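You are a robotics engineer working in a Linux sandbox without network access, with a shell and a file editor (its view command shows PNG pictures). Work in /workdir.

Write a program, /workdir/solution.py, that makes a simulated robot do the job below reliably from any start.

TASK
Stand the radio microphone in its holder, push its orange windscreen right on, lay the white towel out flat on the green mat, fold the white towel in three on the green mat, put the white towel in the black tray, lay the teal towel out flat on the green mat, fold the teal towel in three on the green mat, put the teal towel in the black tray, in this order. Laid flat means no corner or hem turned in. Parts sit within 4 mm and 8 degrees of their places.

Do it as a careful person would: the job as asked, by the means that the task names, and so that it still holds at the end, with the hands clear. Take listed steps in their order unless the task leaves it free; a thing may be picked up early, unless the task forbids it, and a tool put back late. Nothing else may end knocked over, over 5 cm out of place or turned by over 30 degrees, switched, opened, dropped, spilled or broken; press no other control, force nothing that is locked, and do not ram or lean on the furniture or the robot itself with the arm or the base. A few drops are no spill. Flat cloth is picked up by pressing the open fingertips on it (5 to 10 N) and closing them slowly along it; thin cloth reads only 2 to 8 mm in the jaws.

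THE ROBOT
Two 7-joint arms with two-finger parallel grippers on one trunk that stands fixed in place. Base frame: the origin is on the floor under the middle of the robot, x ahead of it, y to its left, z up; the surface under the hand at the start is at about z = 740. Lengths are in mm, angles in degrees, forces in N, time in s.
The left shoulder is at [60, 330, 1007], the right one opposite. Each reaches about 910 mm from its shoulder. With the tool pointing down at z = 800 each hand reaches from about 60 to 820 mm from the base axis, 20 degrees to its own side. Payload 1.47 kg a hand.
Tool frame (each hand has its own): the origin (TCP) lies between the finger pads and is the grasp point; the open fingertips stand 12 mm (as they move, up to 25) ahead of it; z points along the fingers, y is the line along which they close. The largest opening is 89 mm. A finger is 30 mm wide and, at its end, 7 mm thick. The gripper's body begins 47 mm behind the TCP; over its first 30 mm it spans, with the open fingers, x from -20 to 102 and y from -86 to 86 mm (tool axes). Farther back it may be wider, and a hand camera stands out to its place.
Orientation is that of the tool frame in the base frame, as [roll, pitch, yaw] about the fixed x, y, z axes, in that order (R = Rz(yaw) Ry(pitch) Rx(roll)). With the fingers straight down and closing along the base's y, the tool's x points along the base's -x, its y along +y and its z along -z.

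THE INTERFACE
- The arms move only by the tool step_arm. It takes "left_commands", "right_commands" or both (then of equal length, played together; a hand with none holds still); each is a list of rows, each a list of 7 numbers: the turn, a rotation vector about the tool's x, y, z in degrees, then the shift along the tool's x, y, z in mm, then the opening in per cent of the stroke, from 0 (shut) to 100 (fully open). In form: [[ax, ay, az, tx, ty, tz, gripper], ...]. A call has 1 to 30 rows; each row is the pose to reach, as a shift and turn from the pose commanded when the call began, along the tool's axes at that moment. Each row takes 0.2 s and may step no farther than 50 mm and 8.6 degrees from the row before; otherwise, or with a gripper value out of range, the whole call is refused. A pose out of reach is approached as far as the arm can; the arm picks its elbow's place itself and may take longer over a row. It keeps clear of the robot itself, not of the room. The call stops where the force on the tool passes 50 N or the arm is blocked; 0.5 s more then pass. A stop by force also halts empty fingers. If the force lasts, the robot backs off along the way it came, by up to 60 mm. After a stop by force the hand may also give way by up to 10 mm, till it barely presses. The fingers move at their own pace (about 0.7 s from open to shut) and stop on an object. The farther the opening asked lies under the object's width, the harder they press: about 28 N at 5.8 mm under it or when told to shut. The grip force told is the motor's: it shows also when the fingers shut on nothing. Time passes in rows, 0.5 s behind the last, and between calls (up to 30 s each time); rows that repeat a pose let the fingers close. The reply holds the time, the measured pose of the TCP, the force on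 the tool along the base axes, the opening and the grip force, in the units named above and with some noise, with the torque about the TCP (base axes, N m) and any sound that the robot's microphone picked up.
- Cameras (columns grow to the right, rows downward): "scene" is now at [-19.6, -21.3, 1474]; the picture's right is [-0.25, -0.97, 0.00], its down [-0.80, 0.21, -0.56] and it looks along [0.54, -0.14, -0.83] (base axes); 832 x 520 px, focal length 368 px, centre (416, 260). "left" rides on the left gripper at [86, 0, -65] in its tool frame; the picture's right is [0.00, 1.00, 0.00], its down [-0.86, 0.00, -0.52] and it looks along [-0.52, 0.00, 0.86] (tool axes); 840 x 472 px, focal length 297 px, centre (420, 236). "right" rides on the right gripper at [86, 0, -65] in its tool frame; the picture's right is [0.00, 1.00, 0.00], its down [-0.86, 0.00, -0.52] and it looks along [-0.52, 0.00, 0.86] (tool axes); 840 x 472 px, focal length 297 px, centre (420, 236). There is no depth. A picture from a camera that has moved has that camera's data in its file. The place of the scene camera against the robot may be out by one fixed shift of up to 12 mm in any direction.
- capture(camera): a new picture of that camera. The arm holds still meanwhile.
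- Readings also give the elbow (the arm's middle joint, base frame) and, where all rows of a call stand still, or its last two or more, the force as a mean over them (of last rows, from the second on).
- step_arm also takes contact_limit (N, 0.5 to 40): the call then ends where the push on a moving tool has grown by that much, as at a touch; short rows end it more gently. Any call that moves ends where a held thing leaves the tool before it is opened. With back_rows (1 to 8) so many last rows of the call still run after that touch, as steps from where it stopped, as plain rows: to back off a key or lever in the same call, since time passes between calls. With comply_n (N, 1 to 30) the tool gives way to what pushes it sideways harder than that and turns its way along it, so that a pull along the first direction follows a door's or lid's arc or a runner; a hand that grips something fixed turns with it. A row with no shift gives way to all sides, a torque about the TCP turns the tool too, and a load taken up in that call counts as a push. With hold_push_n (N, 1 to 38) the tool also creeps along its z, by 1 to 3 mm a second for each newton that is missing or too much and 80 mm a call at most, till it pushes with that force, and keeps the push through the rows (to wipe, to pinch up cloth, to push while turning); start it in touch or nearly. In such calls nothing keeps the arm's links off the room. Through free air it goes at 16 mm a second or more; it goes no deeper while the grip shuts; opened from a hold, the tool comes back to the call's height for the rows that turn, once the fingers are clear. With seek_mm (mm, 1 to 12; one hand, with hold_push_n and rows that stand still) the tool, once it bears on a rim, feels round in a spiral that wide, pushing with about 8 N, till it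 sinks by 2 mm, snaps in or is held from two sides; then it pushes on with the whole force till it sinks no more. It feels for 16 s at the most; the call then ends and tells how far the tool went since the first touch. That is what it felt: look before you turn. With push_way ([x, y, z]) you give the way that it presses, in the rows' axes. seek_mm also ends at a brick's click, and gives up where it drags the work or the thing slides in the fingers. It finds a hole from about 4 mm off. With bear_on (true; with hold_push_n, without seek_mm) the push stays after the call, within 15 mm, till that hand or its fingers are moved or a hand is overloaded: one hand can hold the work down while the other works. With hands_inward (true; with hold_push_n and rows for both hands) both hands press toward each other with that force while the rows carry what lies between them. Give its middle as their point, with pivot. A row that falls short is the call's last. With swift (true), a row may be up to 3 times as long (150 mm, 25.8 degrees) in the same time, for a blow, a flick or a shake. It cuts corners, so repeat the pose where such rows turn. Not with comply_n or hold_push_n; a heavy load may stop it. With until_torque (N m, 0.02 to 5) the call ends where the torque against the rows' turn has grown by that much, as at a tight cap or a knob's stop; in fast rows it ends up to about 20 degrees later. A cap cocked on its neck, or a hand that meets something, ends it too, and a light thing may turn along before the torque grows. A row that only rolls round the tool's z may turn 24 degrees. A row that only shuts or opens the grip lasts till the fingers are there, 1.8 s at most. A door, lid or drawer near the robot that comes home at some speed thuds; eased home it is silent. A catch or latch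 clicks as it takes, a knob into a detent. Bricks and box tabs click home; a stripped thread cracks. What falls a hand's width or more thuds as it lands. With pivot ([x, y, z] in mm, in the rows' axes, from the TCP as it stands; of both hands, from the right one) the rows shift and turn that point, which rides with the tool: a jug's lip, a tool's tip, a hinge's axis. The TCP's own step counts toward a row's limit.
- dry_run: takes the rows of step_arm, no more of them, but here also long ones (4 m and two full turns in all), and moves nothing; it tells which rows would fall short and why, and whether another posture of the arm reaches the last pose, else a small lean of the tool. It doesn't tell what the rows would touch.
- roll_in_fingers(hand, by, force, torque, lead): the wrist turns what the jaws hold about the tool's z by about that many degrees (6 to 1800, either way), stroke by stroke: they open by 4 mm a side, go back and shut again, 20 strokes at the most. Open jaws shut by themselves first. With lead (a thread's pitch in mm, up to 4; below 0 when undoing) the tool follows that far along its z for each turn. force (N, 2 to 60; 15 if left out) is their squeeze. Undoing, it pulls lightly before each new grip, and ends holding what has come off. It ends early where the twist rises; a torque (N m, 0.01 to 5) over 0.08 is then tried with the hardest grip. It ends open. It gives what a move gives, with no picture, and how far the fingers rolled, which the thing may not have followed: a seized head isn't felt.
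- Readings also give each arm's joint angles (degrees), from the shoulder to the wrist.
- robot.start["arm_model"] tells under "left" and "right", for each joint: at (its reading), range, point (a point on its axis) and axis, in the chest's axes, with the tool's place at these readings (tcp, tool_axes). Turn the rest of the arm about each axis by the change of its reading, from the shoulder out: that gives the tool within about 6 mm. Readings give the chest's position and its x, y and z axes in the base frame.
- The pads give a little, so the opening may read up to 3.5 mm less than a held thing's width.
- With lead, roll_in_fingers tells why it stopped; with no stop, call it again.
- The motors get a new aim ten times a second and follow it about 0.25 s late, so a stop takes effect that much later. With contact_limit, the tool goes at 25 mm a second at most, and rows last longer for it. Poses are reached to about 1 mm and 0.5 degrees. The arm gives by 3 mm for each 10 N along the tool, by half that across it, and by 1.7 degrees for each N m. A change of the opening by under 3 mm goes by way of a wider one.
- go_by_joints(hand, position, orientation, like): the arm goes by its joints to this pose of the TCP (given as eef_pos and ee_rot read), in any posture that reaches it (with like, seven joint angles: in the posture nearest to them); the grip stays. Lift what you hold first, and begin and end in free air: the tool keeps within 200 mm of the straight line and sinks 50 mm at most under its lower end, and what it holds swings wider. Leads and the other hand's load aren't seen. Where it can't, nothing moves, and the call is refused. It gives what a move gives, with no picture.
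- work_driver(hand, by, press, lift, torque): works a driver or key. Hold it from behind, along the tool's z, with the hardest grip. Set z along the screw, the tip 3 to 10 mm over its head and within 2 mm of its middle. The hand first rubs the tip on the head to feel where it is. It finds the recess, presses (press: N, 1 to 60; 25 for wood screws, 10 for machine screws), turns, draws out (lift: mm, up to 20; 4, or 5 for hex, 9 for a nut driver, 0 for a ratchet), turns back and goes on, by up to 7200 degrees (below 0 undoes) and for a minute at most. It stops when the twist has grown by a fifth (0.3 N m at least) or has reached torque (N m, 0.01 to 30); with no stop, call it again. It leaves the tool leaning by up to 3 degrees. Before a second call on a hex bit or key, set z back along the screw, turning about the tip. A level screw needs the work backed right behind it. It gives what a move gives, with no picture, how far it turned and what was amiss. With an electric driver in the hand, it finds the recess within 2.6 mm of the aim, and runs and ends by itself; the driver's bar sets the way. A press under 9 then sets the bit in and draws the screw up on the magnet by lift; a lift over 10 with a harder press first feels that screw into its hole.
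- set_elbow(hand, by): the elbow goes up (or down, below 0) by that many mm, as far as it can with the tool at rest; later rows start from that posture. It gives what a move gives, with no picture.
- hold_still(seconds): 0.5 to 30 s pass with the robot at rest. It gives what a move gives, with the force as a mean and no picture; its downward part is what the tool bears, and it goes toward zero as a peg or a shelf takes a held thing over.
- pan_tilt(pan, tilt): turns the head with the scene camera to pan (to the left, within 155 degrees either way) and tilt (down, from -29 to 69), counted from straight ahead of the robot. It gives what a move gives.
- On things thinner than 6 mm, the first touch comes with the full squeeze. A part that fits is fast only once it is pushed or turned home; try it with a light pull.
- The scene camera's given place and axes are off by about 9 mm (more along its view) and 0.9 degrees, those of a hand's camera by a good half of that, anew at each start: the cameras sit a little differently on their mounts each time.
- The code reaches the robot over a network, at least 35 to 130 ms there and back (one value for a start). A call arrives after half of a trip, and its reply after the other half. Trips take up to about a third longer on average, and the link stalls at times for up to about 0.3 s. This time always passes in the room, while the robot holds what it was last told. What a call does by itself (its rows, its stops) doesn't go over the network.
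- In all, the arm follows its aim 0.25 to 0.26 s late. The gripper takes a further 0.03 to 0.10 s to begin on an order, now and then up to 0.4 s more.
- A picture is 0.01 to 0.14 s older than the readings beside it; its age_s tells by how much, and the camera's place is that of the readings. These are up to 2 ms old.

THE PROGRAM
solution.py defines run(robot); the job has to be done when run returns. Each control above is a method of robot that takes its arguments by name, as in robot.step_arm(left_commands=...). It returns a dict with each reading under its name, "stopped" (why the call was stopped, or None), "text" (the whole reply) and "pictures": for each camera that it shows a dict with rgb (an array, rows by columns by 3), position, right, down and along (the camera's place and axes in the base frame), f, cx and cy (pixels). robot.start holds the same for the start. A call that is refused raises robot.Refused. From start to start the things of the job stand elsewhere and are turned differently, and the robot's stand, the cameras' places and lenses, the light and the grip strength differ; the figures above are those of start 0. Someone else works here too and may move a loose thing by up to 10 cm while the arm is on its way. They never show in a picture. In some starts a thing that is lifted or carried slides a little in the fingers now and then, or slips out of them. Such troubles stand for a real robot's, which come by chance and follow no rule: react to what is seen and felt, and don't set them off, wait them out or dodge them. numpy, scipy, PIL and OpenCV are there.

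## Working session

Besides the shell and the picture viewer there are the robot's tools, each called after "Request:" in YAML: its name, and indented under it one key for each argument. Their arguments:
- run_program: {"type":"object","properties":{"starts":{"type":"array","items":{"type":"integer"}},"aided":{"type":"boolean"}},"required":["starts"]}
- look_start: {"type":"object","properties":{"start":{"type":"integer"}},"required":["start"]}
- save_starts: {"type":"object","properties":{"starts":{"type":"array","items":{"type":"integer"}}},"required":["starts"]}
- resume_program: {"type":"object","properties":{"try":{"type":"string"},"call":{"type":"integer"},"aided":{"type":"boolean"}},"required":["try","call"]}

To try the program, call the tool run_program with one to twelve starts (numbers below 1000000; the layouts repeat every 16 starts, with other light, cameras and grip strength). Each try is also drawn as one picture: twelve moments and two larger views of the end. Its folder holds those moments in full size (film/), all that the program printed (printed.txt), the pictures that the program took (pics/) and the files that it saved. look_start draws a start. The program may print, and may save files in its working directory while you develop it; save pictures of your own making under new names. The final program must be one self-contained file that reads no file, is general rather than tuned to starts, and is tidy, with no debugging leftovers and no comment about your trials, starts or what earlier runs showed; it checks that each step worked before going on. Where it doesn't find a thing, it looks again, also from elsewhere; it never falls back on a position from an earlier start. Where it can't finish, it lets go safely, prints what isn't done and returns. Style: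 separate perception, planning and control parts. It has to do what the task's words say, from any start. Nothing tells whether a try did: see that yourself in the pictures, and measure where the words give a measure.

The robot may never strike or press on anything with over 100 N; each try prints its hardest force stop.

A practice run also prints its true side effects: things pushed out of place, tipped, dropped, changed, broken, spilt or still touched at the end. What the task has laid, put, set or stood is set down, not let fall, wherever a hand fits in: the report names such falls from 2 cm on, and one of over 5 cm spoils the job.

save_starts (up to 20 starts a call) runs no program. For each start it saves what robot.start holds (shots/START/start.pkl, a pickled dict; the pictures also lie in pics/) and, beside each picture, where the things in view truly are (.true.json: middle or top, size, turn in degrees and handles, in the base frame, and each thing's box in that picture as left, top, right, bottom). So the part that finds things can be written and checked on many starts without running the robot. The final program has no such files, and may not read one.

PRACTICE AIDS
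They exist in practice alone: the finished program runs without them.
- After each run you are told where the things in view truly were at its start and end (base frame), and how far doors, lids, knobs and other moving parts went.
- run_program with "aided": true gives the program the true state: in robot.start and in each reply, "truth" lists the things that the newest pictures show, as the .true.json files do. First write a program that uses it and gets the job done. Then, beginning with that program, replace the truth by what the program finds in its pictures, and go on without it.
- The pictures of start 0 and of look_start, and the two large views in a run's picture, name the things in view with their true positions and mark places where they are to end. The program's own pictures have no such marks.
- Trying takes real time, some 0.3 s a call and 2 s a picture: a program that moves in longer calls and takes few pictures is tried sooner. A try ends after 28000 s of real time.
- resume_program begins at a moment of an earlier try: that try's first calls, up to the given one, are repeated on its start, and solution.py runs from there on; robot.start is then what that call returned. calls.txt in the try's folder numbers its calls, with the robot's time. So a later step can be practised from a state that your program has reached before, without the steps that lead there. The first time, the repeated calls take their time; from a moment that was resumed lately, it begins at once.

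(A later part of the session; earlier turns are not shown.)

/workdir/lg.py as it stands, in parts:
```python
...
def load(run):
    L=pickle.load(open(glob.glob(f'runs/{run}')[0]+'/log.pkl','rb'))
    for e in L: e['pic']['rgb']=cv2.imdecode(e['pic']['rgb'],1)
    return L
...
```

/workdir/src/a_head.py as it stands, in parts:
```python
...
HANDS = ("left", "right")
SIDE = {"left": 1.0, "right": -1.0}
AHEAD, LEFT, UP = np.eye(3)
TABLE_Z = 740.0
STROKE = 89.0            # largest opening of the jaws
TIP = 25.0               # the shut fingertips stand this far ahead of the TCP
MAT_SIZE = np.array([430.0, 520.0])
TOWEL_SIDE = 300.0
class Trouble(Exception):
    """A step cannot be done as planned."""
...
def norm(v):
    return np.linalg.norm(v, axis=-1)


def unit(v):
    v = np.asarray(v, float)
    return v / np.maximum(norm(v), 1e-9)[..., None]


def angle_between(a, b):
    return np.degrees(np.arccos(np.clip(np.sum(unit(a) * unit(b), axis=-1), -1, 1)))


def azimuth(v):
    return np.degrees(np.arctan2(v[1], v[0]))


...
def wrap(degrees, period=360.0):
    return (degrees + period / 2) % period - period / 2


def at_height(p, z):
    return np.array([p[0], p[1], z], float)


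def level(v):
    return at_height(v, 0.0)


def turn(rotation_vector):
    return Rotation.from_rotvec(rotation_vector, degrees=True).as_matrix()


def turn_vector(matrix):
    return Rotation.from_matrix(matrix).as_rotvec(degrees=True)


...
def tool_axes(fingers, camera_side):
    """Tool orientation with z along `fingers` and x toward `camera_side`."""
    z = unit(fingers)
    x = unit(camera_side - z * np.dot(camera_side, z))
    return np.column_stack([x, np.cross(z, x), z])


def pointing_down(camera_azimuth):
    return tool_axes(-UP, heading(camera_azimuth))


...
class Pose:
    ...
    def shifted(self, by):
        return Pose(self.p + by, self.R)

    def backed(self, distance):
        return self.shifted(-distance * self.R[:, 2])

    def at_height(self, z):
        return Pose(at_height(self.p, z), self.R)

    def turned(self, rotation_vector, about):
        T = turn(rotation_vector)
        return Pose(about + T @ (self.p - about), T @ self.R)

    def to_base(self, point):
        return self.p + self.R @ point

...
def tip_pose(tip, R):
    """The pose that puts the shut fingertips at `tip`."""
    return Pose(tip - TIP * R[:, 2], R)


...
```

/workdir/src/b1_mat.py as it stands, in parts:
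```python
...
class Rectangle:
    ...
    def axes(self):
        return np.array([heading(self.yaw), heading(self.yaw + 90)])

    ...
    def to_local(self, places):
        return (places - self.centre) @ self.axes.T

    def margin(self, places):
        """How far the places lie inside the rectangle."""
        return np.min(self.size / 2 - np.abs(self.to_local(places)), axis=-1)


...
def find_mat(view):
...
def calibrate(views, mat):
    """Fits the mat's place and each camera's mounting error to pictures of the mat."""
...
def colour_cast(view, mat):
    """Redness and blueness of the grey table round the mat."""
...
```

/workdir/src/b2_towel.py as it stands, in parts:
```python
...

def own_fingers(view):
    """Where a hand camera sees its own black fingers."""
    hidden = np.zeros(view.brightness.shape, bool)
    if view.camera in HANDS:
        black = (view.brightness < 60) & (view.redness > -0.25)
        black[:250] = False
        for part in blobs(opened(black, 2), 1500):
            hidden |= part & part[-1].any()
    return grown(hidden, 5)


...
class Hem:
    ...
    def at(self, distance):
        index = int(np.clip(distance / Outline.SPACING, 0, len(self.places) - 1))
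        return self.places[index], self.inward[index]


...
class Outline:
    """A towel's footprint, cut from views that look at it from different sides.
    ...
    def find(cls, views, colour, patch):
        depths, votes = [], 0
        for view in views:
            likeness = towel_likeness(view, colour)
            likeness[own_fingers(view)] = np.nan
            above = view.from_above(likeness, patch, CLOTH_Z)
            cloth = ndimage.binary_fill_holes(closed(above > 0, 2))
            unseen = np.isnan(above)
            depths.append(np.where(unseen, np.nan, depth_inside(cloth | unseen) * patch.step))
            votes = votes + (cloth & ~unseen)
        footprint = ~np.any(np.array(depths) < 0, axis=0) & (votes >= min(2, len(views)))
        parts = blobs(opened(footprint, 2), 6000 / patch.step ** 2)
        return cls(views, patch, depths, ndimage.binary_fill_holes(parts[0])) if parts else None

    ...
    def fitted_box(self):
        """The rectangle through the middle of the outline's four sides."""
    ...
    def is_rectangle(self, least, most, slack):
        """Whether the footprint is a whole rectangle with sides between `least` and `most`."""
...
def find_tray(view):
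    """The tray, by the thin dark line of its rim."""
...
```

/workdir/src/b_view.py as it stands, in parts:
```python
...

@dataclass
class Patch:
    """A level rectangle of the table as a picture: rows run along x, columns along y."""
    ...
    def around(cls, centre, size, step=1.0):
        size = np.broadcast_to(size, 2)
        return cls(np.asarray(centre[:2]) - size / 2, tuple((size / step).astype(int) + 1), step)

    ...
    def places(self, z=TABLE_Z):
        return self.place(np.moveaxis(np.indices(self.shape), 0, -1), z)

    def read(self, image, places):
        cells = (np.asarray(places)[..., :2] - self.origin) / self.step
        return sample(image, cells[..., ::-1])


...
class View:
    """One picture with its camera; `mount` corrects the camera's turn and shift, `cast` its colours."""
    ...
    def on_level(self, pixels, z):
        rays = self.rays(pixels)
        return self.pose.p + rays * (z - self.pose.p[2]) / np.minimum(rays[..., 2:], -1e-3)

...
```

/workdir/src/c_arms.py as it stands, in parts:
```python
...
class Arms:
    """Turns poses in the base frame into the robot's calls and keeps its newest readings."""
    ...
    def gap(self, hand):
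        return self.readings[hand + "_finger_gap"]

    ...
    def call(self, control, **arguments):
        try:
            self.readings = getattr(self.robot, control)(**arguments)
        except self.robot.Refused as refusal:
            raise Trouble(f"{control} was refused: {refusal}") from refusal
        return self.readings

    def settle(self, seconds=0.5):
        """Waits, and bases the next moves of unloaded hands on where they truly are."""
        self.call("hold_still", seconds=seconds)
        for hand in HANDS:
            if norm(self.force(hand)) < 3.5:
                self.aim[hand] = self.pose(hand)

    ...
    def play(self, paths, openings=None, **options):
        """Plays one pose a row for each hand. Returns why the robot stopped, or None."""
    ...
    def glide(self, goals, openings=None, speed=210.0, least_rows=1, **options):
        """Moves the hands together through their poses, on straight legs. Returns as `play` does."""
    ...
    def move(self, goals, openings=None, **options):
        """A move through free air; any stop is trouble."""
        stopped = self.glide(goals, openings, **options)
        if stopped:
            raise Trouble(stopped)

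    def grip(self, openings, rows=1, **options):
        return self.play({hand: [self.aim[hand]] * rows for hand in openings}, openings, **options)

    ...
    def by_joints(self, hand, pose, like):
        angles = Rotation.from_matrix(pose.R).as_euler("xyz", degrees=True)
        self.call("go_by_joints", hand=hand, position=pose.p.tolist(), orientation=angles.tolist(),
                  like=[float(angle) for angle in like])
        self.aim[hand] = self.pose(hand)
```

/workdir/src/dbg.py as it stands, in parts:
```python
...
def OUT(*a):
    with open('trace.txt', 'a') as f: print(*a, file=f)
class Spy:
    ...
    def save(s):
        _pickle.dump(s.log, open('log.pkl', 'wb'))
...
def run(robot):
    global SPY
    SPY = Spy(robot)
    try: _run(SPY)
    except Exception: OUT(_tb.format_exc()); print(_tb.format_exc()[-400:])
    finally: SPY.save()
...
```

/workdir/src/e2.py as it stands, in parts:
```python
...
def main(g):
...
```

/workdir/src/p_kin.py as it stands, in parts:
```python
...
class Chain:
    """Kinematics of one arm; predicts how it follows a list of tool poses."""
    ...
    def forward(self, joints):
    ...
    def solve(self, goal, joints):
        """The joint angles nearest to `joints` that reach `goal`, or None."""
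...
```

View /workdir/tmp/a.png

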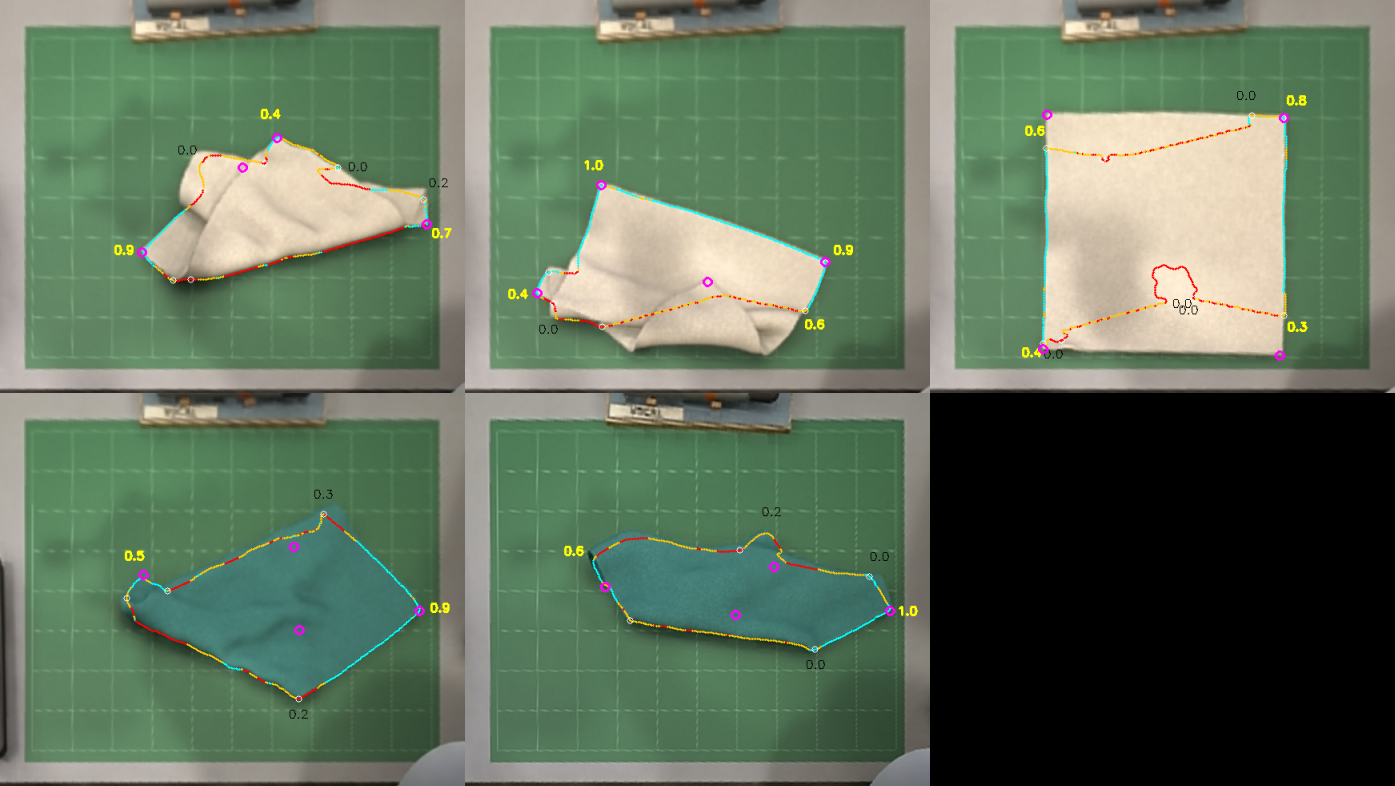

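```bash
cd /workdir; python3 - <<'E'
import re
s=open('src/b2_towel.py').read()
s=s[:s.index('def own_fingers')]+s[s.index('@dataclass\nclass Hem'):]
s=s.replace("            likeness[own_fingers(view)] = np.nan\n","            if view.camera in HANDS:\n                likeness[FINGER_ROW:] = np.nan\n")
open('src/b2_towel.py','w').write(s)
s=open('src/a_head.py').read()
s=s.replace("MAT_SIZE =","HAND_CAMERA = np.array([86.0, 0.0, -65.0])\nFINGER_ROW = 272         # a hand camera sees its own open fingers from this row down\nMAT_SIZE =")
open('src/a_head.py','w').write(s)
E
cat > src/p1_towel.py <<'E'
def look_pose(eye, target, camera_side):
    """The pose from which the hand camera at `eye` sees `target` in the part that the fingers leave free."""
    R = tool_axes(target - eye, camera_side) @ turn([0, 16, 0])
    return Pose(eye - R @ HAND_CAMERA, R)


def leaning(pose, shoulder):
    """The pose, then ever more leaning ones with the fingertips at the same place."""
    outward = level(pose.p - shoulder)
    axis = np.cross(unit(outward), UP)
    yield pose
    for lean in (4, 8, 12, 17, 22, 27, 32, 38, 45):
        tilted = pose.turned(axis * (lean if norm(outward) > 400 else -lean), pose.tip)
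        yield tilted.shifted(12 * np.sin(np.radians(lean)) * UP)


# ----------------------------------------------------------------------------
# Planning: where to take a towel
# ----------------------------------------------------------------------------

CORNER_INSET = 20.0


@dataclass
class Pinch:
    """One finger comes down outside `edge`, the other `bite` inside it."""
    edge: np.ndarray
    inward: np.ndarray
    bite: float = 34.0
    width: float = 44.0

    def pose(self, z, flipped):
        middle = self.edge + (self.bite - self.width / 2) * self.inward
        return Pose(at_height(middle, z), pointing_down(azimuth(self.inward) + (90 if flipped else -90)))


def tip_pinch(outline, place):
    """A pinch at a point that sticks out of the outline."""
    cloth = outline.patch.place(np.argwhere(outline.mask)[::7])
    return Pinch(place, unit(cloth[norm(cloth - place) < 50].mean(axis=0) - place), 42.0, 48.0)


def hem_trust(hem):
    return np.interp(np.mean(hem.heights < 5), [0.2, 0.7], [0.3, 1.0])


def two_hand_options(outline):
    """(promise, kind, pinches) for each way to lift the towel with both hands.

    Two neighbouring corners open it fully. A corner with a long piece of its hem, or with
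    a place beside the opposite corner, leaves a whole hem in the open for the next lift.
    """
    corners = [corner for corner in outline.corners if corner.trust > 0.1]
    for corner, hem in ((corner, hem) for corner in corners for hem in corner.hems):
        trust = corner.trust ** 0.5 * hem_trust(hem)
        if hem.length >= 175:
            yield (trust * np.interp(hem.length, [175, 260, 290], [0.55, 0.85, 1.0]), "hem",
                   [Pinch(*hem.at(CORNER_INSET)), Pinch(*hem.at(hem.length - CORNER_INSET))])
        far = outline.places[np.argmax(norm(outline.places - corner.place))]
        if hem.length >= 55 and norm(far - corner.place) > 325:
            far_trust = max([0.6] + [other.trust for other in corners if norm(other.place - far) < 25])
            yield (trust * far_trust * np.interp(hem.length, [55, 110], [0.35, 0.6]), "skew",
                   [Pinch(*hem.at(min(hem.length - 15, 125))), tip_pinch(outline, far)])
    for first, second in itertools.permutations(corners, 2):
        line, hems = second.place - first.place, (first.hems[0], second.hems[1])
        skew = max(angle_between(hem.at(30)[0] - hem.places[0], way * line) for hem, way in zip(hems, (1, -1)))
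        yield ((first.trust * second.trust) ** 0.5 * np.interp(skew, [20, 65], [1, 0])
               * np.interp(norm(line), [150, 170, 280, 312, 320], [0, 0.7, 1.1, 1.1, 0]), "corners",
               [Pinch(*hem.at(CORNER_INSET)) for hem in hems])


def one_hand_options(outline):
    """(promise, kind, pinches) for hanging the towel from one place, best a corner."""
    reach = norm(outline.places - outline.centre)
    for corner in outline.corners:
        yield (0.1 + 0.1 * corner.trust ** 0.5 * norm(corner.place - outline.centre) / reach.max(), "hang",
               [Pinch(corner.place, corner.inward, 42.0, 48.0)])
    for index in np.flatnonzero(reach == ndimage.maximum_filter1d(reach, 25, mode="wrap")):
        yield 0.125 * reach[index] / reach.max(), "hang", [tip_pinch(outline, outline.places[index])]


def side_pinches(outline, box, axis, end, stations, **shape):
    """Pinches on one side of a rectangular outline, at `stations` along that side."""
    inward = -end * box.axes[axis]
    side = outline.places[outline.inward @ inward > 0.5]
    along = box.to_local(side)[:, 1 - axis]
    return [Pinch(side[np.argmin(abs(along - station))], inward, **shape) for station in stations]


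E
cat > src/c1_station.py <<'E'
# ----------------------------------------------------------------------------
# Control: looking
# ----------------------------------------------------------------------------

class Station:
    """The arms and their calibrated cameras at the table."""

    REST_JOINTS = (0, -20, 0, 120, 0, 80, 0)

    def __init__(self, robot):
        self.robot, self.arms = robot, Arms(robot)
        self.mat, self.mounts, self.casts = None, {}, {}

    def look(self, camera):
        picture = self.robot.capture(camera=camera)["pictures"][camera]
        return View(camera, picture, self.mounts.get(camera, np.zeros(6)), self.casts.get(camera, (0.0, 0.0)))

    def look_from(self, hand, eye, target, camera_side=AHEAD):
        self.arms.move({hand: look_pose(eye, target, camera_side)}, {hand: STROKE})
        self.arms.settle()
        return self.look(hand)

    def rest(self, hand):
        pose = Pose(np.array([430.0, 330 * SIDE[hand], 1060]), pointing_down(0))
        self.arms.by_joints(hand, pose, self.REST_JOINTS)

    def watch_pose(self, hand):
        """A pose beside the mat from which the hand camera sees all of it."""
        outward = SIDE[hand] * LEFT
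        foot = self.mat.centre + 55 * AHEAD
        return look_pose(foot + 350 * outward + 400 * UP, foot + 75 * outward, outward)

    def withdraw(self, hands=HANDS):
        """Takes empty hands straight up, then to where they watch the mat."""
        arms = self.arms
        ways = {hand: [self.reachable(hand, [arms.aim[hand].at_height(max(arms.aim[hand].p[2], 900))])[0],
                       self.watch_pose(hand)] for hand in hands}
        if any(norm(way[-1].p - arms.aim[hand].p) > 10 for hand, way in ways.items()):
            arms.move(ways, {hand: STROKE for hand in hands})
        for hand in hands:
            if abs(arms.joints(hand)[1]) > 55 or abs(arms.joints(hand)[2]) > 100:
                self.rest(hand)
                arms.move({hand: self.watch_pose(hand)})
        arms.settle()

    def reachable(self, hand, poses):
        """The poses, each leant as little as lets the hand go through all of them."""
        chain, start, joints, way = self.arms.chain[hand], self.arms.aim[hand], self.arms.joints(hand), []
        for pose in poses:
            for option in leaning(pose, chain.shoulder):
                route = chain.route(start, [option], joints)
                if route:
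                    break
            else:
                raise Trouble(f"the {hand} hand cannot reach {np.round(pose.p)}")
            way.append(option)
            start, joints = option, route[1]
        return way

    def watch_mat(self):
        self.withdraw()
        return [self.look(camera) for camera in HANDS + ("scene",)]

    def prepare(self):
        """Finds the mat and calibrates all three cameras on it."""
        for hand in HANDS:
            self.rest(hand)
        for pan in (-3, -25, 20):
            self.arms.call("pan_tilt", pan=pan, tilt=56)
            self.arms.settle()
            self.mat = find_mat(self.look("scene"))
            if self.mat:
                break
        else:
            raise Trouble("the green mat is not in sight")
        views = [View(hand, self.robot.start["pictures"][hand]) for hand in HANDS]
        views += [self.look(hand) for hand in HANDS] + self.watch_mat()
        self.mat, self.mounts = calibrate(views, self.mat)
        self.casts = {view.camera: colour_cast(view, self.mat) for view in views[-3:]}


E
cat > src/c3_towel.py <<'E'
# ----------------------------------------------------------------------------
# Control: one towel
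# ----------------------------------------------------------------------------

class Towel:
    """Lays one towel out, folds it and stows it; every step ends with a look at the result."""

    LOW = TABLE_Z + TIP + 8          # the fingertips are just above a layer or two of cloth
    CURTAIN = TABLE_Z + TIP + 305    # the towel hangs free from two corners
    DANGLE = TABLE_Z + TIP + 440     # it hangs free from one

    def __init__(self, station, colour):
        self.station, self.arms, self.mat, self.colour = station, station.arms, station.mat, colour
        self.middle = self.mat.centre + np.clip(-self.mat.centre[1], -50, 50) * LEFT
        self.outline = None

    # -- seeing ---------------------------------------------------------------

    def survey(self):
        """Finds the towel's outline, on the mat or elsewhere on the table."""
        views = self.station.watch_mat()
        self.outline = Outline.find(views, self.colour, Patch.around(self.mat.centre, self.mat.size + [60, 160]))
        if self.outline is None or self.mat.margin(self.outline.centre) < 40:
            centre = self._search(views[-1])
            hand = "left" if centre[1] > self.mat.centre[1] else "right"
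            eye = at_height([max(centre[0], 380), centre[1]], 1170)
            views = [self.station.look_from(hand, eye + shift, centre)
                     for shift in (np.array([80, -190 * SIDE[hand], 0]), np.zeros(3))]
            patch = Patch.around([398, centre[1]], np.array([440, 400]))
            self.outline = Outline.find(views, self.colour, patch)
        if self.outline is None:
            raise Trouble(f"the {self.colour} towel is not in sight")
        return self.outline

    def _search(self, scene):
        table = Patch.around([398, self.mat.centre[1] - 85], np.array([432, 1450]), step=2)
        found = Outline.find([scene], self.colour, table)
        for hand in reversed(HANDS):
            if found is None:
                target = self.mat.centre + 480 * SIDE[hand] * LEFT - 30 * AHEAD
                found = Outline.find([self.station.look_from(hand, target + 500 * UP, target)], self.colour, table)
        if found is None:
            raise Trouble(f"the {self.colour} towel is not in sight")
        return found.centre

    def is_flat(self):
        return (self.outline.is_rectangle(TOWEL_SIDE - 10, TOWEL_SIDE + 15, slack=10)
                and self.mat.margin(self.outline.places).min() > 0)

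    # -- handling -------------------------------------------------------------

    def _approach(self, hand, pinch, flipped):
        pose = pinch.pose(self.LOW, flipped)
        return [pose.at_height(870), pose]

    def _plan_pair(self, pinches, onward):
        """Gives each hand one pinch and its way there; `onward(poses)` tells where the hands go next."""
        pinches = sorted(pinches, key=lambda pinch: -pinch.edge[1])
        chosen, ways = dict(zip(HANDS, pinches)), {}
        outward = pinches[0].edge - pinches[1].edge
        for hand, pinch in chosen.items():
            wanted = unit(SIDE[hand] * outward) + 0.3 * AHEAD
            for flipped in sorted((False, True), key=lambda flip: -pinch.pose(0, flip).R[:, 0] @ wanted):
                way = self._approach(hand, pinch, flipped)
                if way[0].R[:, 0] @ wanted < -0.3 and norm(outward) < 240:
                    continue
                try:
                    ways[hand] = self.station.reachable(hand, way + onward(hand, way[-1], outward))[:2]
                    break
                except Trouble:
                    continue
            else:
                raise Trouble(f"the {hand} hand cannot reach the {self.colour} towel")
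        return chosen, ways

    def _pinch(self, pinches, ways):
        """Presses the open fingertips on and closes them toward the finger that is on the cloth."""
        arms = self.arms
        arms.move({hand: way[0] for hand, way in ways.items()},
                  {hand: pinch.width for hand, pinch in pinches.items()})
        arms.move({hand: way[1] for hand, way in ways.items()}, speed=160)
        fractions = np.linspace(0, 1, 7)[1:]
        arms.play({hand: [arms.aim[hand].shifted(fraction * 0.3 * pinch.width * pinch.inward) for fraction in fractions]
                   for hand, pinch in pinches.items()}, {hand: 0.0 for hand in pinches}, hold_push_n=7)
        arms.move({hand: arms.aim[hand].shifted(15 * UP) for hand in pinches})
        self._check_hold(pinches)

    def _check_hold(self, hands):
        for hand in hands:
            if self.arms.gap(hand) < 1.0:
                raise Trouble(f"the {hand} hand does not hold the {self.colour} towel")

    def _let_go(self, hands, width=44.0):
        self.arms.grip({hand: width for hand in hands}, rows=2)
        self.arms.move({hand: self.arms.aim[hand].backed(70) for hand in hands})

    def put_down(self):
        """Brings whatever is still held down to the mat, and opens the hands."""
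        arms = self.arms
        shut = [hand for hand in HANDS if arms.opening[hand] < 1]
        holding = [hand for hand in shut if arms.gap(hand) >= 1.0 and arms.aim[hand].p[2] > self.LOW + 25]
        if len(holding) == 1:
            self.station.withdraw([hand for hand in HANDS if hand not in holding])
        if holding:
            shift = level(self.middle - np.mean([arms.aim[hand].p for hand in holding], axis=0))
            ways = {hand: self.station.reachable(hand, [arms.aim[hand].shifted(shift),
                                                        arms.aim[hand].shifted(shift - 90 * AHEAD).at_height(800)])
                    for hand in holding}
            arms.move(ways)
        shut = [hand for hand in shut if arms.opening[hand] < 1]
        if shut:
            self._let_go(shut)

    def _stretch(self):
        """Parts the hands until the cloth between them is taut, then eases it."""
        arms = self.arms
        room = (400 - norm(arms.aim["left"].p - arms.aim["right"].p)) / 2
        taut = arms.glide({hand: arms.aim[hand].shifted(room * SIDE[hand] * LEFT) for hand in HANDS},
                          speed=15, contact_limit=2.5)
        self._check_hold(HANDS)
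        if taut:
            arms.move({hand: arms.aim[hand].shifted(-3 * SIDE[hand] * LEFT) for hand in HANDS})

    def _hang_and_lay(self, pinch):
        """Hangs the towel from one place and draws it out over the mat."""
        hand = "left" if pinch.edge[1] > self.mat.centre[1] + 230 else "right"
        start = self.mat.centre + (240 if hand == "left" else -400) * LEFT - 15 * AHEAD
        end = self.mat.centre - 190 * SIDE[hand] * LEFT - 15 * AHEAD
        outward = unit(level(pinch.edge - self.arms.chain[hand].shoulder)) + AHEAD
        flipped = pinch.pose(0, True).R[:, 0] @ outward > 0
        way = self._approach(hand, pinch, flipped)
        trailing = pointing_down(0)
        way = self.station.reachable(hand, way + [
            Pose(at_height(self.outline.centre, 1120), way[0].R), Pose(at_height(start, self.DANGLE), trailing),
            Pose(at_height(end + 0.07 * (start - end), self.LOW + 20), trailing),
            Pose(at_height(end, self.LOW + 3), trailing)])
        self._pinch({hand: pinch}, {hand: way})
        self.arms.move({hand: way[2:4]})
        self._check_hold([hand])
        self.arms.move({hand: way[4:]}, speed=170)
        self._let_go([hand])

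    def _spread_and_lay(self, pinches):
        """Lifts the towel by two places, pulls it taut between them and draws it out over the mat."""
        first, second = sorted(pinches, key=lambda pinch: -pinch.edge[1])
        straighten = turn(wrap(90 - azimuth(first.edge - second.edge)) * UP)
        heads = -1.0 if (straighten @ (first.inward + second.inward))[0] > 0 else 1.0

        def onward(hand, pose, line):
            camera = azimuth(straighten @ pose.R[:, 0])
            if abs(wrap(camera - 90, 180)) < 50:
                camera -= wrap(camera - 90, 180)
            place = self.middle + SIDE[hand] * (min(norm(line), 330) / 2 - 14) * LEFT
            return [pose.at_height(880)] + [
                Pose(at_height(place + heads * run * AHEAD, z), pointing_down(camera))
                for run, z in ((-195, self.CURTAIN), (85, self.LOW + 18), (125, self.LOW))]

        chosen, ways = self._plan_pair(pinches, onward)
        self._pinch(chosen, ways)
        ways = {hand: self.station.reachable(hand, onward(hand, ways[hand][1], first.edge - second.edge))
                for hand in HANDS}
        self.arms.move({hand: way[:2] for hand, way in ways.items()})
        self._stretch()
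        parted = {hand: (self.arms.aim[hand].p - way[1].p) * LEFT for hand, way in ways.items()}
        self.arms.move({hand: self.station.reachable(hand, [pose.shifted(parted[hand]) for pose in way[2:]])
                        for hand, way in ways.items()}, speed=150)
        self._let_go(HANDS)

    # -- the steps ------------------------------------------------------------

    def lay_flat(self):
        futile = 0
        self.survey()
        for _ in range(9):
            if self.is_flat():
                return
            before = self.outline.coverage
            options = list(one_hand_options(self.outline))
            if futile < 2 and self.mat.margin(self.outline.centre) > 40:
                options += two_hand_options(self.outline)
            options = [option for option in options if all(pinch.pose(0, False).p[0] > 200 for pinch in option[2])]
            promise, kind, pinches = max(options, key=lambda option: option[0])
            NOTE(self, kind, promise, pinches)
            try:
                if kind == "hang":
                    self._hang_and_lay(pinches[0])
                else:
                    self._spread_and_lay(pinches)
            except Trouble as trouble:
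                print(f"Laying out the {self.colour} towel: {trouble}; trying again.")
                self.put_down()
            gain = self.survey().coverage - before
            futile = 0 if kind == "hang" or gain > 0.05 or self.outline.coverage > 0.8 else futile + 1
        raise Trouble(f"the {self.colour} towel would not lie flat")

    def _fold_side(self, box, end, travel):
        """Carries the near (end -1) or the far (end 1) hem `travel` inward, over the rest."""
        inward, span = -end * box.axes[0], box.size[1] / 2 - CORNER_INSET
        pinches = side_pinches(self.outline, box, 0, end, (span, -span), bite=FOLD_BITE, width=FOLD_BITE + 10)
        NOTE(self, "fold", travel, pinches)
        axis = np.cross(UP, inward)

        def onward(hand, pose, _):
            hem = pose.p - (pinches[0].bite - pinches[0].width / 2) * inward
            radius = travel / 2 - pinches[0].bite
            way = []
            for angle, lean in ((45, 0), (90, 0.3), (135, 0.7), (180, 1.0)):
                run = travel / 2 - radius * np.cos(np.radians(angle))
                tip = at_height(hem + run * inward, TABLE_Z + 8 + 10 * lean + 0.85 * radius * np.sin(np.radians(angle)))
                way.append(tip_pose(tip, turn(FOLD_LEAN * lean * axis) @ pose.R))
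            return way

        chosen, ways = self._plan_pair(pinches, onward)
        self._pinch(chosen, ways)
        self.arms.move({hand: self.station.reachable(hand, onward(hand, ways[hand][1], None)) for hand in HANDS},
                       speed=100)
        self._check_hold(HANDS)
        self._let_go(HANDS, 30.0)

    def fold(self):
        box = self.outline.fitted_box()
        self._fold_side(box, -1, 184)
        box = self.survey().fitted_box()
        self._fold_side(box, 1, box.size[0] - 6)
        self.survey()

    def stow(self, slot):
        box = self.outline.fitted_box()
        tray = find_tray(self.station.look("scene"))
        goal = tray.to_base([slot, 0])
        if CARRY == 0:
            pinches = [side_pinches(self.outline, box, 1, end, [0], bite=44.0, width=54.0)[0] for end in (1, -1)]
        else:
            pinches = [Pinch(box.to_base([0, end * (box.size[1] / 2 - 25)]), box.axes[0], 44.0, 88.0) for end in (1, -1)]
        NOTE(self, "stow", 0, pinches)

        def onward(hand, pose, _):
            there = pose.turned((tray.yaw - box.yaw) * UP, box.centre).shifted(goal - box.centre)
            return [pose.at_height(850), there.at_height(850), there.at_height(self.LOW + 6)]

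        chosen, ways = self._plan_pair(pinches, onward)
        self._pinch(chosen, ways)
        ways = {hand: self.station.reachable(hand, onward(hand, self.arms.aim[hand], None)) for hand in HANDS}
        self.arms.move({hand: way[:1] for hand, way in ways.items()}, speed=120)
        self.station.look("scene"); self.station.look("right")
        self.arms.move({hand: way[1:] for hand, way in ways.items()}, speed=120)
        self._let_go(HANDS, 36.0 if CARRY == 0 else 80.0)
        self.station.withdraw()
        self.station.look("scene")


E
cat > src/e4.py <<'E'
def run(robot):
    global FOLD_BITE, FOLD_LEAN, CARRY
    v = int(robot.start['pictures']['scene']['f'] * 10)
    station = Station(robot); station.prepare(); robot.log.append(dict(cam='cal', mat=(station.mat.centre, station.mat.yaw), mounts=station.mounts, casts=station.casts))
    for k, (colour, slot) in enumerate((("white", 55), ("teal", -55))):
        CARRY = (v + k) % 2; FOLD_BITE = (26., 34.)[(v // 2 + k) % 2]; FOLD_LEAN = (0, 30)[(v // 4) % 2]
        OUT('VARIANT', CARRY, FOLD_BITE, FOLD_LEAN)
        towel = Towel(station, colour)
        towel.lay_flat(); towel.fold(); towel.stow(slot); NOTE(towel, 'end', 0, [])
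E
cat >> src/dbg.py <<'E'
def NOTE(towel, kind, promise, pinches):
    t = SPY.seen.get(towel.colour + ' towel', {}); o = towel.outline; b = o.fitted_box()
    OUT('>>', towel.colour, kind, '%.2f cov %.2f box' % (promise, o.coverage), b.size, 'dev %.0f' % np.abs(b.margin(o.places)).max(), np.array(t.get('own_corners', []), int).tolist(), t.get('lies_open'), t.get('top_z'))
    SPY.log.append(dict(cam='note', n=SPY.n, colour=towel.colour, kind=kind, promise=promise, pinches=[(p.edge, p.inward, p.bite, p.width) for p in pinches], patch=(o.patch.origin, o.patch.shape, o.patch.step)))
    SPY.save()
def print(*a): OUT('PRINT', *a)
E
sed -i 's/except Exception: OUT(_tb.format_exc()); print(_tb.format_exc()\[-400:\])/except Exception: OUT("EXC", _tb.format_exc())/' src/dbg.py
sed -i "s/    for e in L: e\['pic'\]/    for e in [e for e in L if 'pic' in e]: e['pic']/" lg.py
cat > build.sh <<'E'
#!/bin/bash
# usage: build.sh main.py [dbg.py]  -> solution.py
cd /workdir/src; cat a_head.py b_view.py b[0-9]_*.py p_kin.py p[0-9]_*.py c_arms.py c[0-9]_*.py "$@" > ../solution.py; python3 -m py_compile ../solution.py
E
chmod +x build.sh; ./build.sh e4.py dbg.py
cat > fake.py <<'E'
"""Kinematic stand-in for the robot with flat painted pictures, to catch coding errors offline."""
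import pickle,numpy as np,cv2,sys,os
os.chdir('/workdir/tmp'); open('trace.txt','w').close()
G={'__name__':'__main__'}; exec(compile(open('/workdir/solution.py').read(),'/workdir/solution.py','exec'),G)
globals().update({k:v for k,v in G.items() if k!='print'})
class Fake:
    class Refused(Exception): pass
    def __init__(s,i,my):
        s.start=pickle.load(open(f'/workdir/shots/{i}/start.pkl','rb')); s.r=dict(s.start); s.my=my; s.k=0
        s.ch={h:Chain(s.start['arm_model'][h],s.start['chest position'],s.start['chest axes']) for h in HANDS}
        s.q={h:np.array(s.r[h+'_joint angles']) for h in HANDS}; s.P={h:s.ch[h].forward(s.q[h])[0] for h in HANDS}
    def out(s,st=None):
        for h in HANDS:
            s.r[h+'_eef_pos']=s.P[h].p.tolist(); s.r[h+'_ee_rot']=Rotation.from_matrix(s.P[h].R).as_euler('xyz',degrees=True).tolist(); s.r[h+'_joint angles']=s.q[h].tolist()
        return dict(s.r,stopped=st,text='')
    def hold_still(s,seconds): s.r['time']+=seconds; return s.out()
    def pan_tilt(s,**k): return s.out()
    def go_by_joints(s,hand,position,orientation,like):
        s.P[hand]=Pose(np.array(position),Rotation.from_euler('xyz',orientation,degrees=True).as_matrix()); s.q[hand]=s.ch[hand].solve(s.P[hand],np.array(like)); return s.out()
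    def step_arm(s,**k):
        rel=False
        for h in HANDS:
            P0=s.P[h]
            for row in k.get(h+'_commands',[]):
                P=Pose(P0.to_base(np.array(row[3:6])),P0.R@turn(row[:3]))
                assert norm(P.p-s.P[h].p)<=50 and norm(turn_vector(P.R.T@s.P[h].R))<=8.6
                q=s.ch[h].solve(P,s.q[h])
                if q is None: print('short',h,P.p,s.q[h])
                else: s.q[h]=q
                s.P[h]=P; rel|=s.r[h+'_finger_gap']==5 and row[6]>6; s.r[h+'_finger_gap']=max(5,row[6]*.89)
                if 'contact_limit' in k: break
        s.k+=rel; s.r['time']+=.5+.2*max(len(k.get(h+'_commands',[])) for h in HANDS)
        return s.out('touch' if 'contact_limit' in k else None)
    def capture(s,camera):
        p=dict(s.start['pictures'][camera])
        if camera!='scene':
            P=s.P[camera]; p.update(position=P.to_base(HAND_CAMERA),right=P.R[:,1],down=P.R@[-.856,0,-.517],along=P.R@[-.517,0,.856])
        v=View(camera,p); W=np.full((1200,2400,3),150,np.uint8); my=s.my
        def poly(pts,c): cv2.fillPoly(W,[np.array([[y+my+1200,x] for x,y in pts],np.int32)],c)
        def rect(x0,x1,y0,y1): return [(x0,y0),(x1,y0),(x1,y1),(x0,y1)]
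        poly(rect(210,640,-260,260),(80,122,88)); poly(rect(312,562,339,689),(20,20,20)); poly(rect(320,554,347,681),(70,70,70))
        seq=[[(250,-400),(400,-380),(410,-480),(330,-540)],[(400,200),(480,-100),(400,-180),(320,-100)],[(300,200),(520,0),(350,-187),(290,-150)],rect(265,565,-110,190),rect(365,565,-110,190),rect(365,465,-110,190),rect(440,540,365,665)]
        poly(seq[min(s.k,6)],(210,205,185)); poly([(x-(110 if s.k>11 else 0),y-(250 if s.k<7 else 0)) for x,y in seq[min(max(0,s.k-6),6)]],(48,86,82))
        X=v.on_level(np.moveaxis(np.indices(v.brightness.shape)[::-1],0,-1),741)
        p['rgb']=cv2.remap(W,(X[...,1]+1200).astype(np.float32),X[...,0].astype(np.float32),cv2.INTER_LINEAR)
        return dict(pictures={camera:p},stopped=None,text='')
G['run'](Fake(int(sys.argv[1]),int(sys.argv[2])))
E
time python3 fake.py 11 -20; grep -v '^#' tmp/trace.txt | tail -30; tail -2 tmp/trace.txt;  python3 fake.py 0 -170; grep -v '^#' tmp/trace.txt | tail -5
```

```text
Traceback (most recent call last):
  File "/workdir/solution.py", line 1204, in run
    try: _run(SPY)
         ~~~~^^^^^
  File "/workdir/solution.py", line 1155, in run
    station = Station(robot); station.prepare(); robot.log.append(dict(cam='cal', mat=(station.mat.centre, station.mat.yaw), mounts=station.mounts, casts=station.casts))
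                              ~~~~~~~~~~~~~~~^^
  File "/workdir/solution.py", line 886, in prepare
    self.rest(hand)
    ~~~~~~~~~^^^^^^
  File "/workdir/solution.py", line 844, in rest
    self.arms.by_joints(hand, pose, self.REST_JOINTS)
    ~~~~~~~~~~~~~~~~~~~^^^^^^^^^^^^^^^^^^^^^^^^^^^^^^
  File "/workdir/solution.py", line 815, in by_joints
    self.call("go_by_joints", hand=hand, position=pose.p.tolist(), orientation=angles.tolist(),
    ~~~~~~~~~^^^^^^^^^^^^^^^^^^^^^^^^^^^^^^^^^^^^^^^^^^^^^^^^^^^^^^^^^^^^^^^^^^^^^^^^^^^^^^^^^^
  File "/workdir/solution.py", line 734, in call
    self.readings = getattr(self.robot, control)(**arguments)
                    ~~~~~~~~~~~~~~~~~~~~~~~~~~~~^^^^^^^^^^^^^
  File "/workdir/solution.py", line 1195, in f
    OUT('#%d %s%s t=%.0f/%.0f' % (s.n, name[:4], rows or '', s.read['time'], _time.time() - s.t0), o or '',
    ~~~^^^^^^^^^^^^^^^^^^^^^^^^^^^^^^^^^^^^^^^^^^^^^^^^^^^^^^^^^^^^^^^^^^^^^^^^^^^^^^^^^^^^^^^^^^^^^^^^^^^^
  File "/workdir/solution.py", line 1165, in OUT
    with open('trace.txt', 'a') as f: print(*a, file=f)
                                      ~~~~~^^^^^^^^^^^^
TypeError: print() got an unexpected keyword argument 'file'

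During handling of the above exception, another exception occurred:

Traceback (most recent call last):
  File "/workdir/fake.py", line 47, in <module>
    G['run'](Fake(int(sys.argv[1]),int(sys.argv[2])))
    ~~~~~~~~^^^^^^^^^^^^^^^^^^^^^^^^^^^^^^^^^^^^^^^^^
  File "/workdir/solution.py", line 1205, in run
    except Exception: OUT("EXC", _tb.format_exc())
                      ~~~^^^^^^^^^^^^^^^^^^^^^^^^^
  File "/workdir/solution.py", line 1165, in OUT
    with open('trace.txt', 'a') as f: print(*a, file=f)
                                      ~~~~~^^^^^^^^^^^^
TypeError: print() got an unexpected keyword argument 'file'

real	0m1.410s
user	0m0.766s
sys	0m0.207s
Traceback (most recent call last):
  File "/workdir/solution.py", line 1204, in run
    try: _run(SPY)
         ~~~~^^^^^
  File "/workdir/solution.py", line 1155, in run
    station = Station(robot); station.prepare(); robot.log.append(dict(cam='cal', mat=(station.mat.centre, station.mat.yaw), mounts=station.mounts, casts=station.casts))
                              ~~~~~~~~~~~~~~~^^
  File "/workdir/solution.py", line 886, in prepare
    self.rest(hand)
    ~~~~~~~~~^^^^^^
  File "/workdir/solution.py", line 844, in rest
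    self.arms.by_joints(hand, pose, self.REST_JOINTS)
    ~~~~~~~~~~~~~~~~~~~^^^^^^^^^^^^^^^^^^^^^^^^^^^^^^
  File "/workdir/solution.py", line 815, in by_joints
    self.call("go_by_joints", hand=hand, position=pose.p.tolist(), orientation=angles.tolist(),
    ~~~~~~~~~^^^^^^^^^^^^^^^^^^^^^^^^^^^^^^^^^^^^^^^^^^^^^^^^^^^^^^^^^^^^^^^^^^^^^^^^^^^^^^^^^^
  File "/workdir/solution.py", line 734, in call
    self.readings = getattr(self.robot, control)(**arguments)
                    ~~~~~~~~~~~~~~~~~~~~~~~~~~~~^^^^^^^^^^^^^
  File "/workdir/solution.py", line 1195, in f
    OUT('#%d %s%s t=%.0f/%.0f' % (s.n, name[:4], rows or '', s.read['time'], _time.time() - s.t0), o or '',
    ~~~^^^^^^^^^^^^^^^^^^^^^^^^^^^^^^^^^^^^^^^^^^^^^^^^^^^^^^^^^^^^^^^^^^^^^^^^^^^^^^^^^^^^^^^^^^^^^^^^^^^^
  File "/workdir/solution.py", line 1165, in OUT
    with open('trace.txt', 'a') as f: print(*a, file=f)
                                      ~~~~~^^^^^^^^^^^^
TypeError: print() got an unexpected keyword argument 'file'

During handling of the above exception, another exception occurred:

Traceback (most recent call last):
  File "/workdir/fake.py", line 47, in <module>
    G['run'](Fake(int(sys.argv[1]),int(sys.argv[2])))
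    ~~~~~~~~^^^^^^^^^^^^^^^^^^^^^^^^^^^^^^^^^^^^^^^^^
  File "/workdir/solution.py", line 1205, in run
    except Exception: OUT("EXC", _tb.format_exc())
                      ~~~^^^^^^^^^^^^^^^^^^^^^^^^^
  File "/workdir/solution.py", line 1165, in OUT
    with open('trace.txt', 'a') as f: print(*a, file=f)
                                      ~~~~~^^^^^^^^^^^^
TypeError: print() got an unexpected keyword argument 'file'
```

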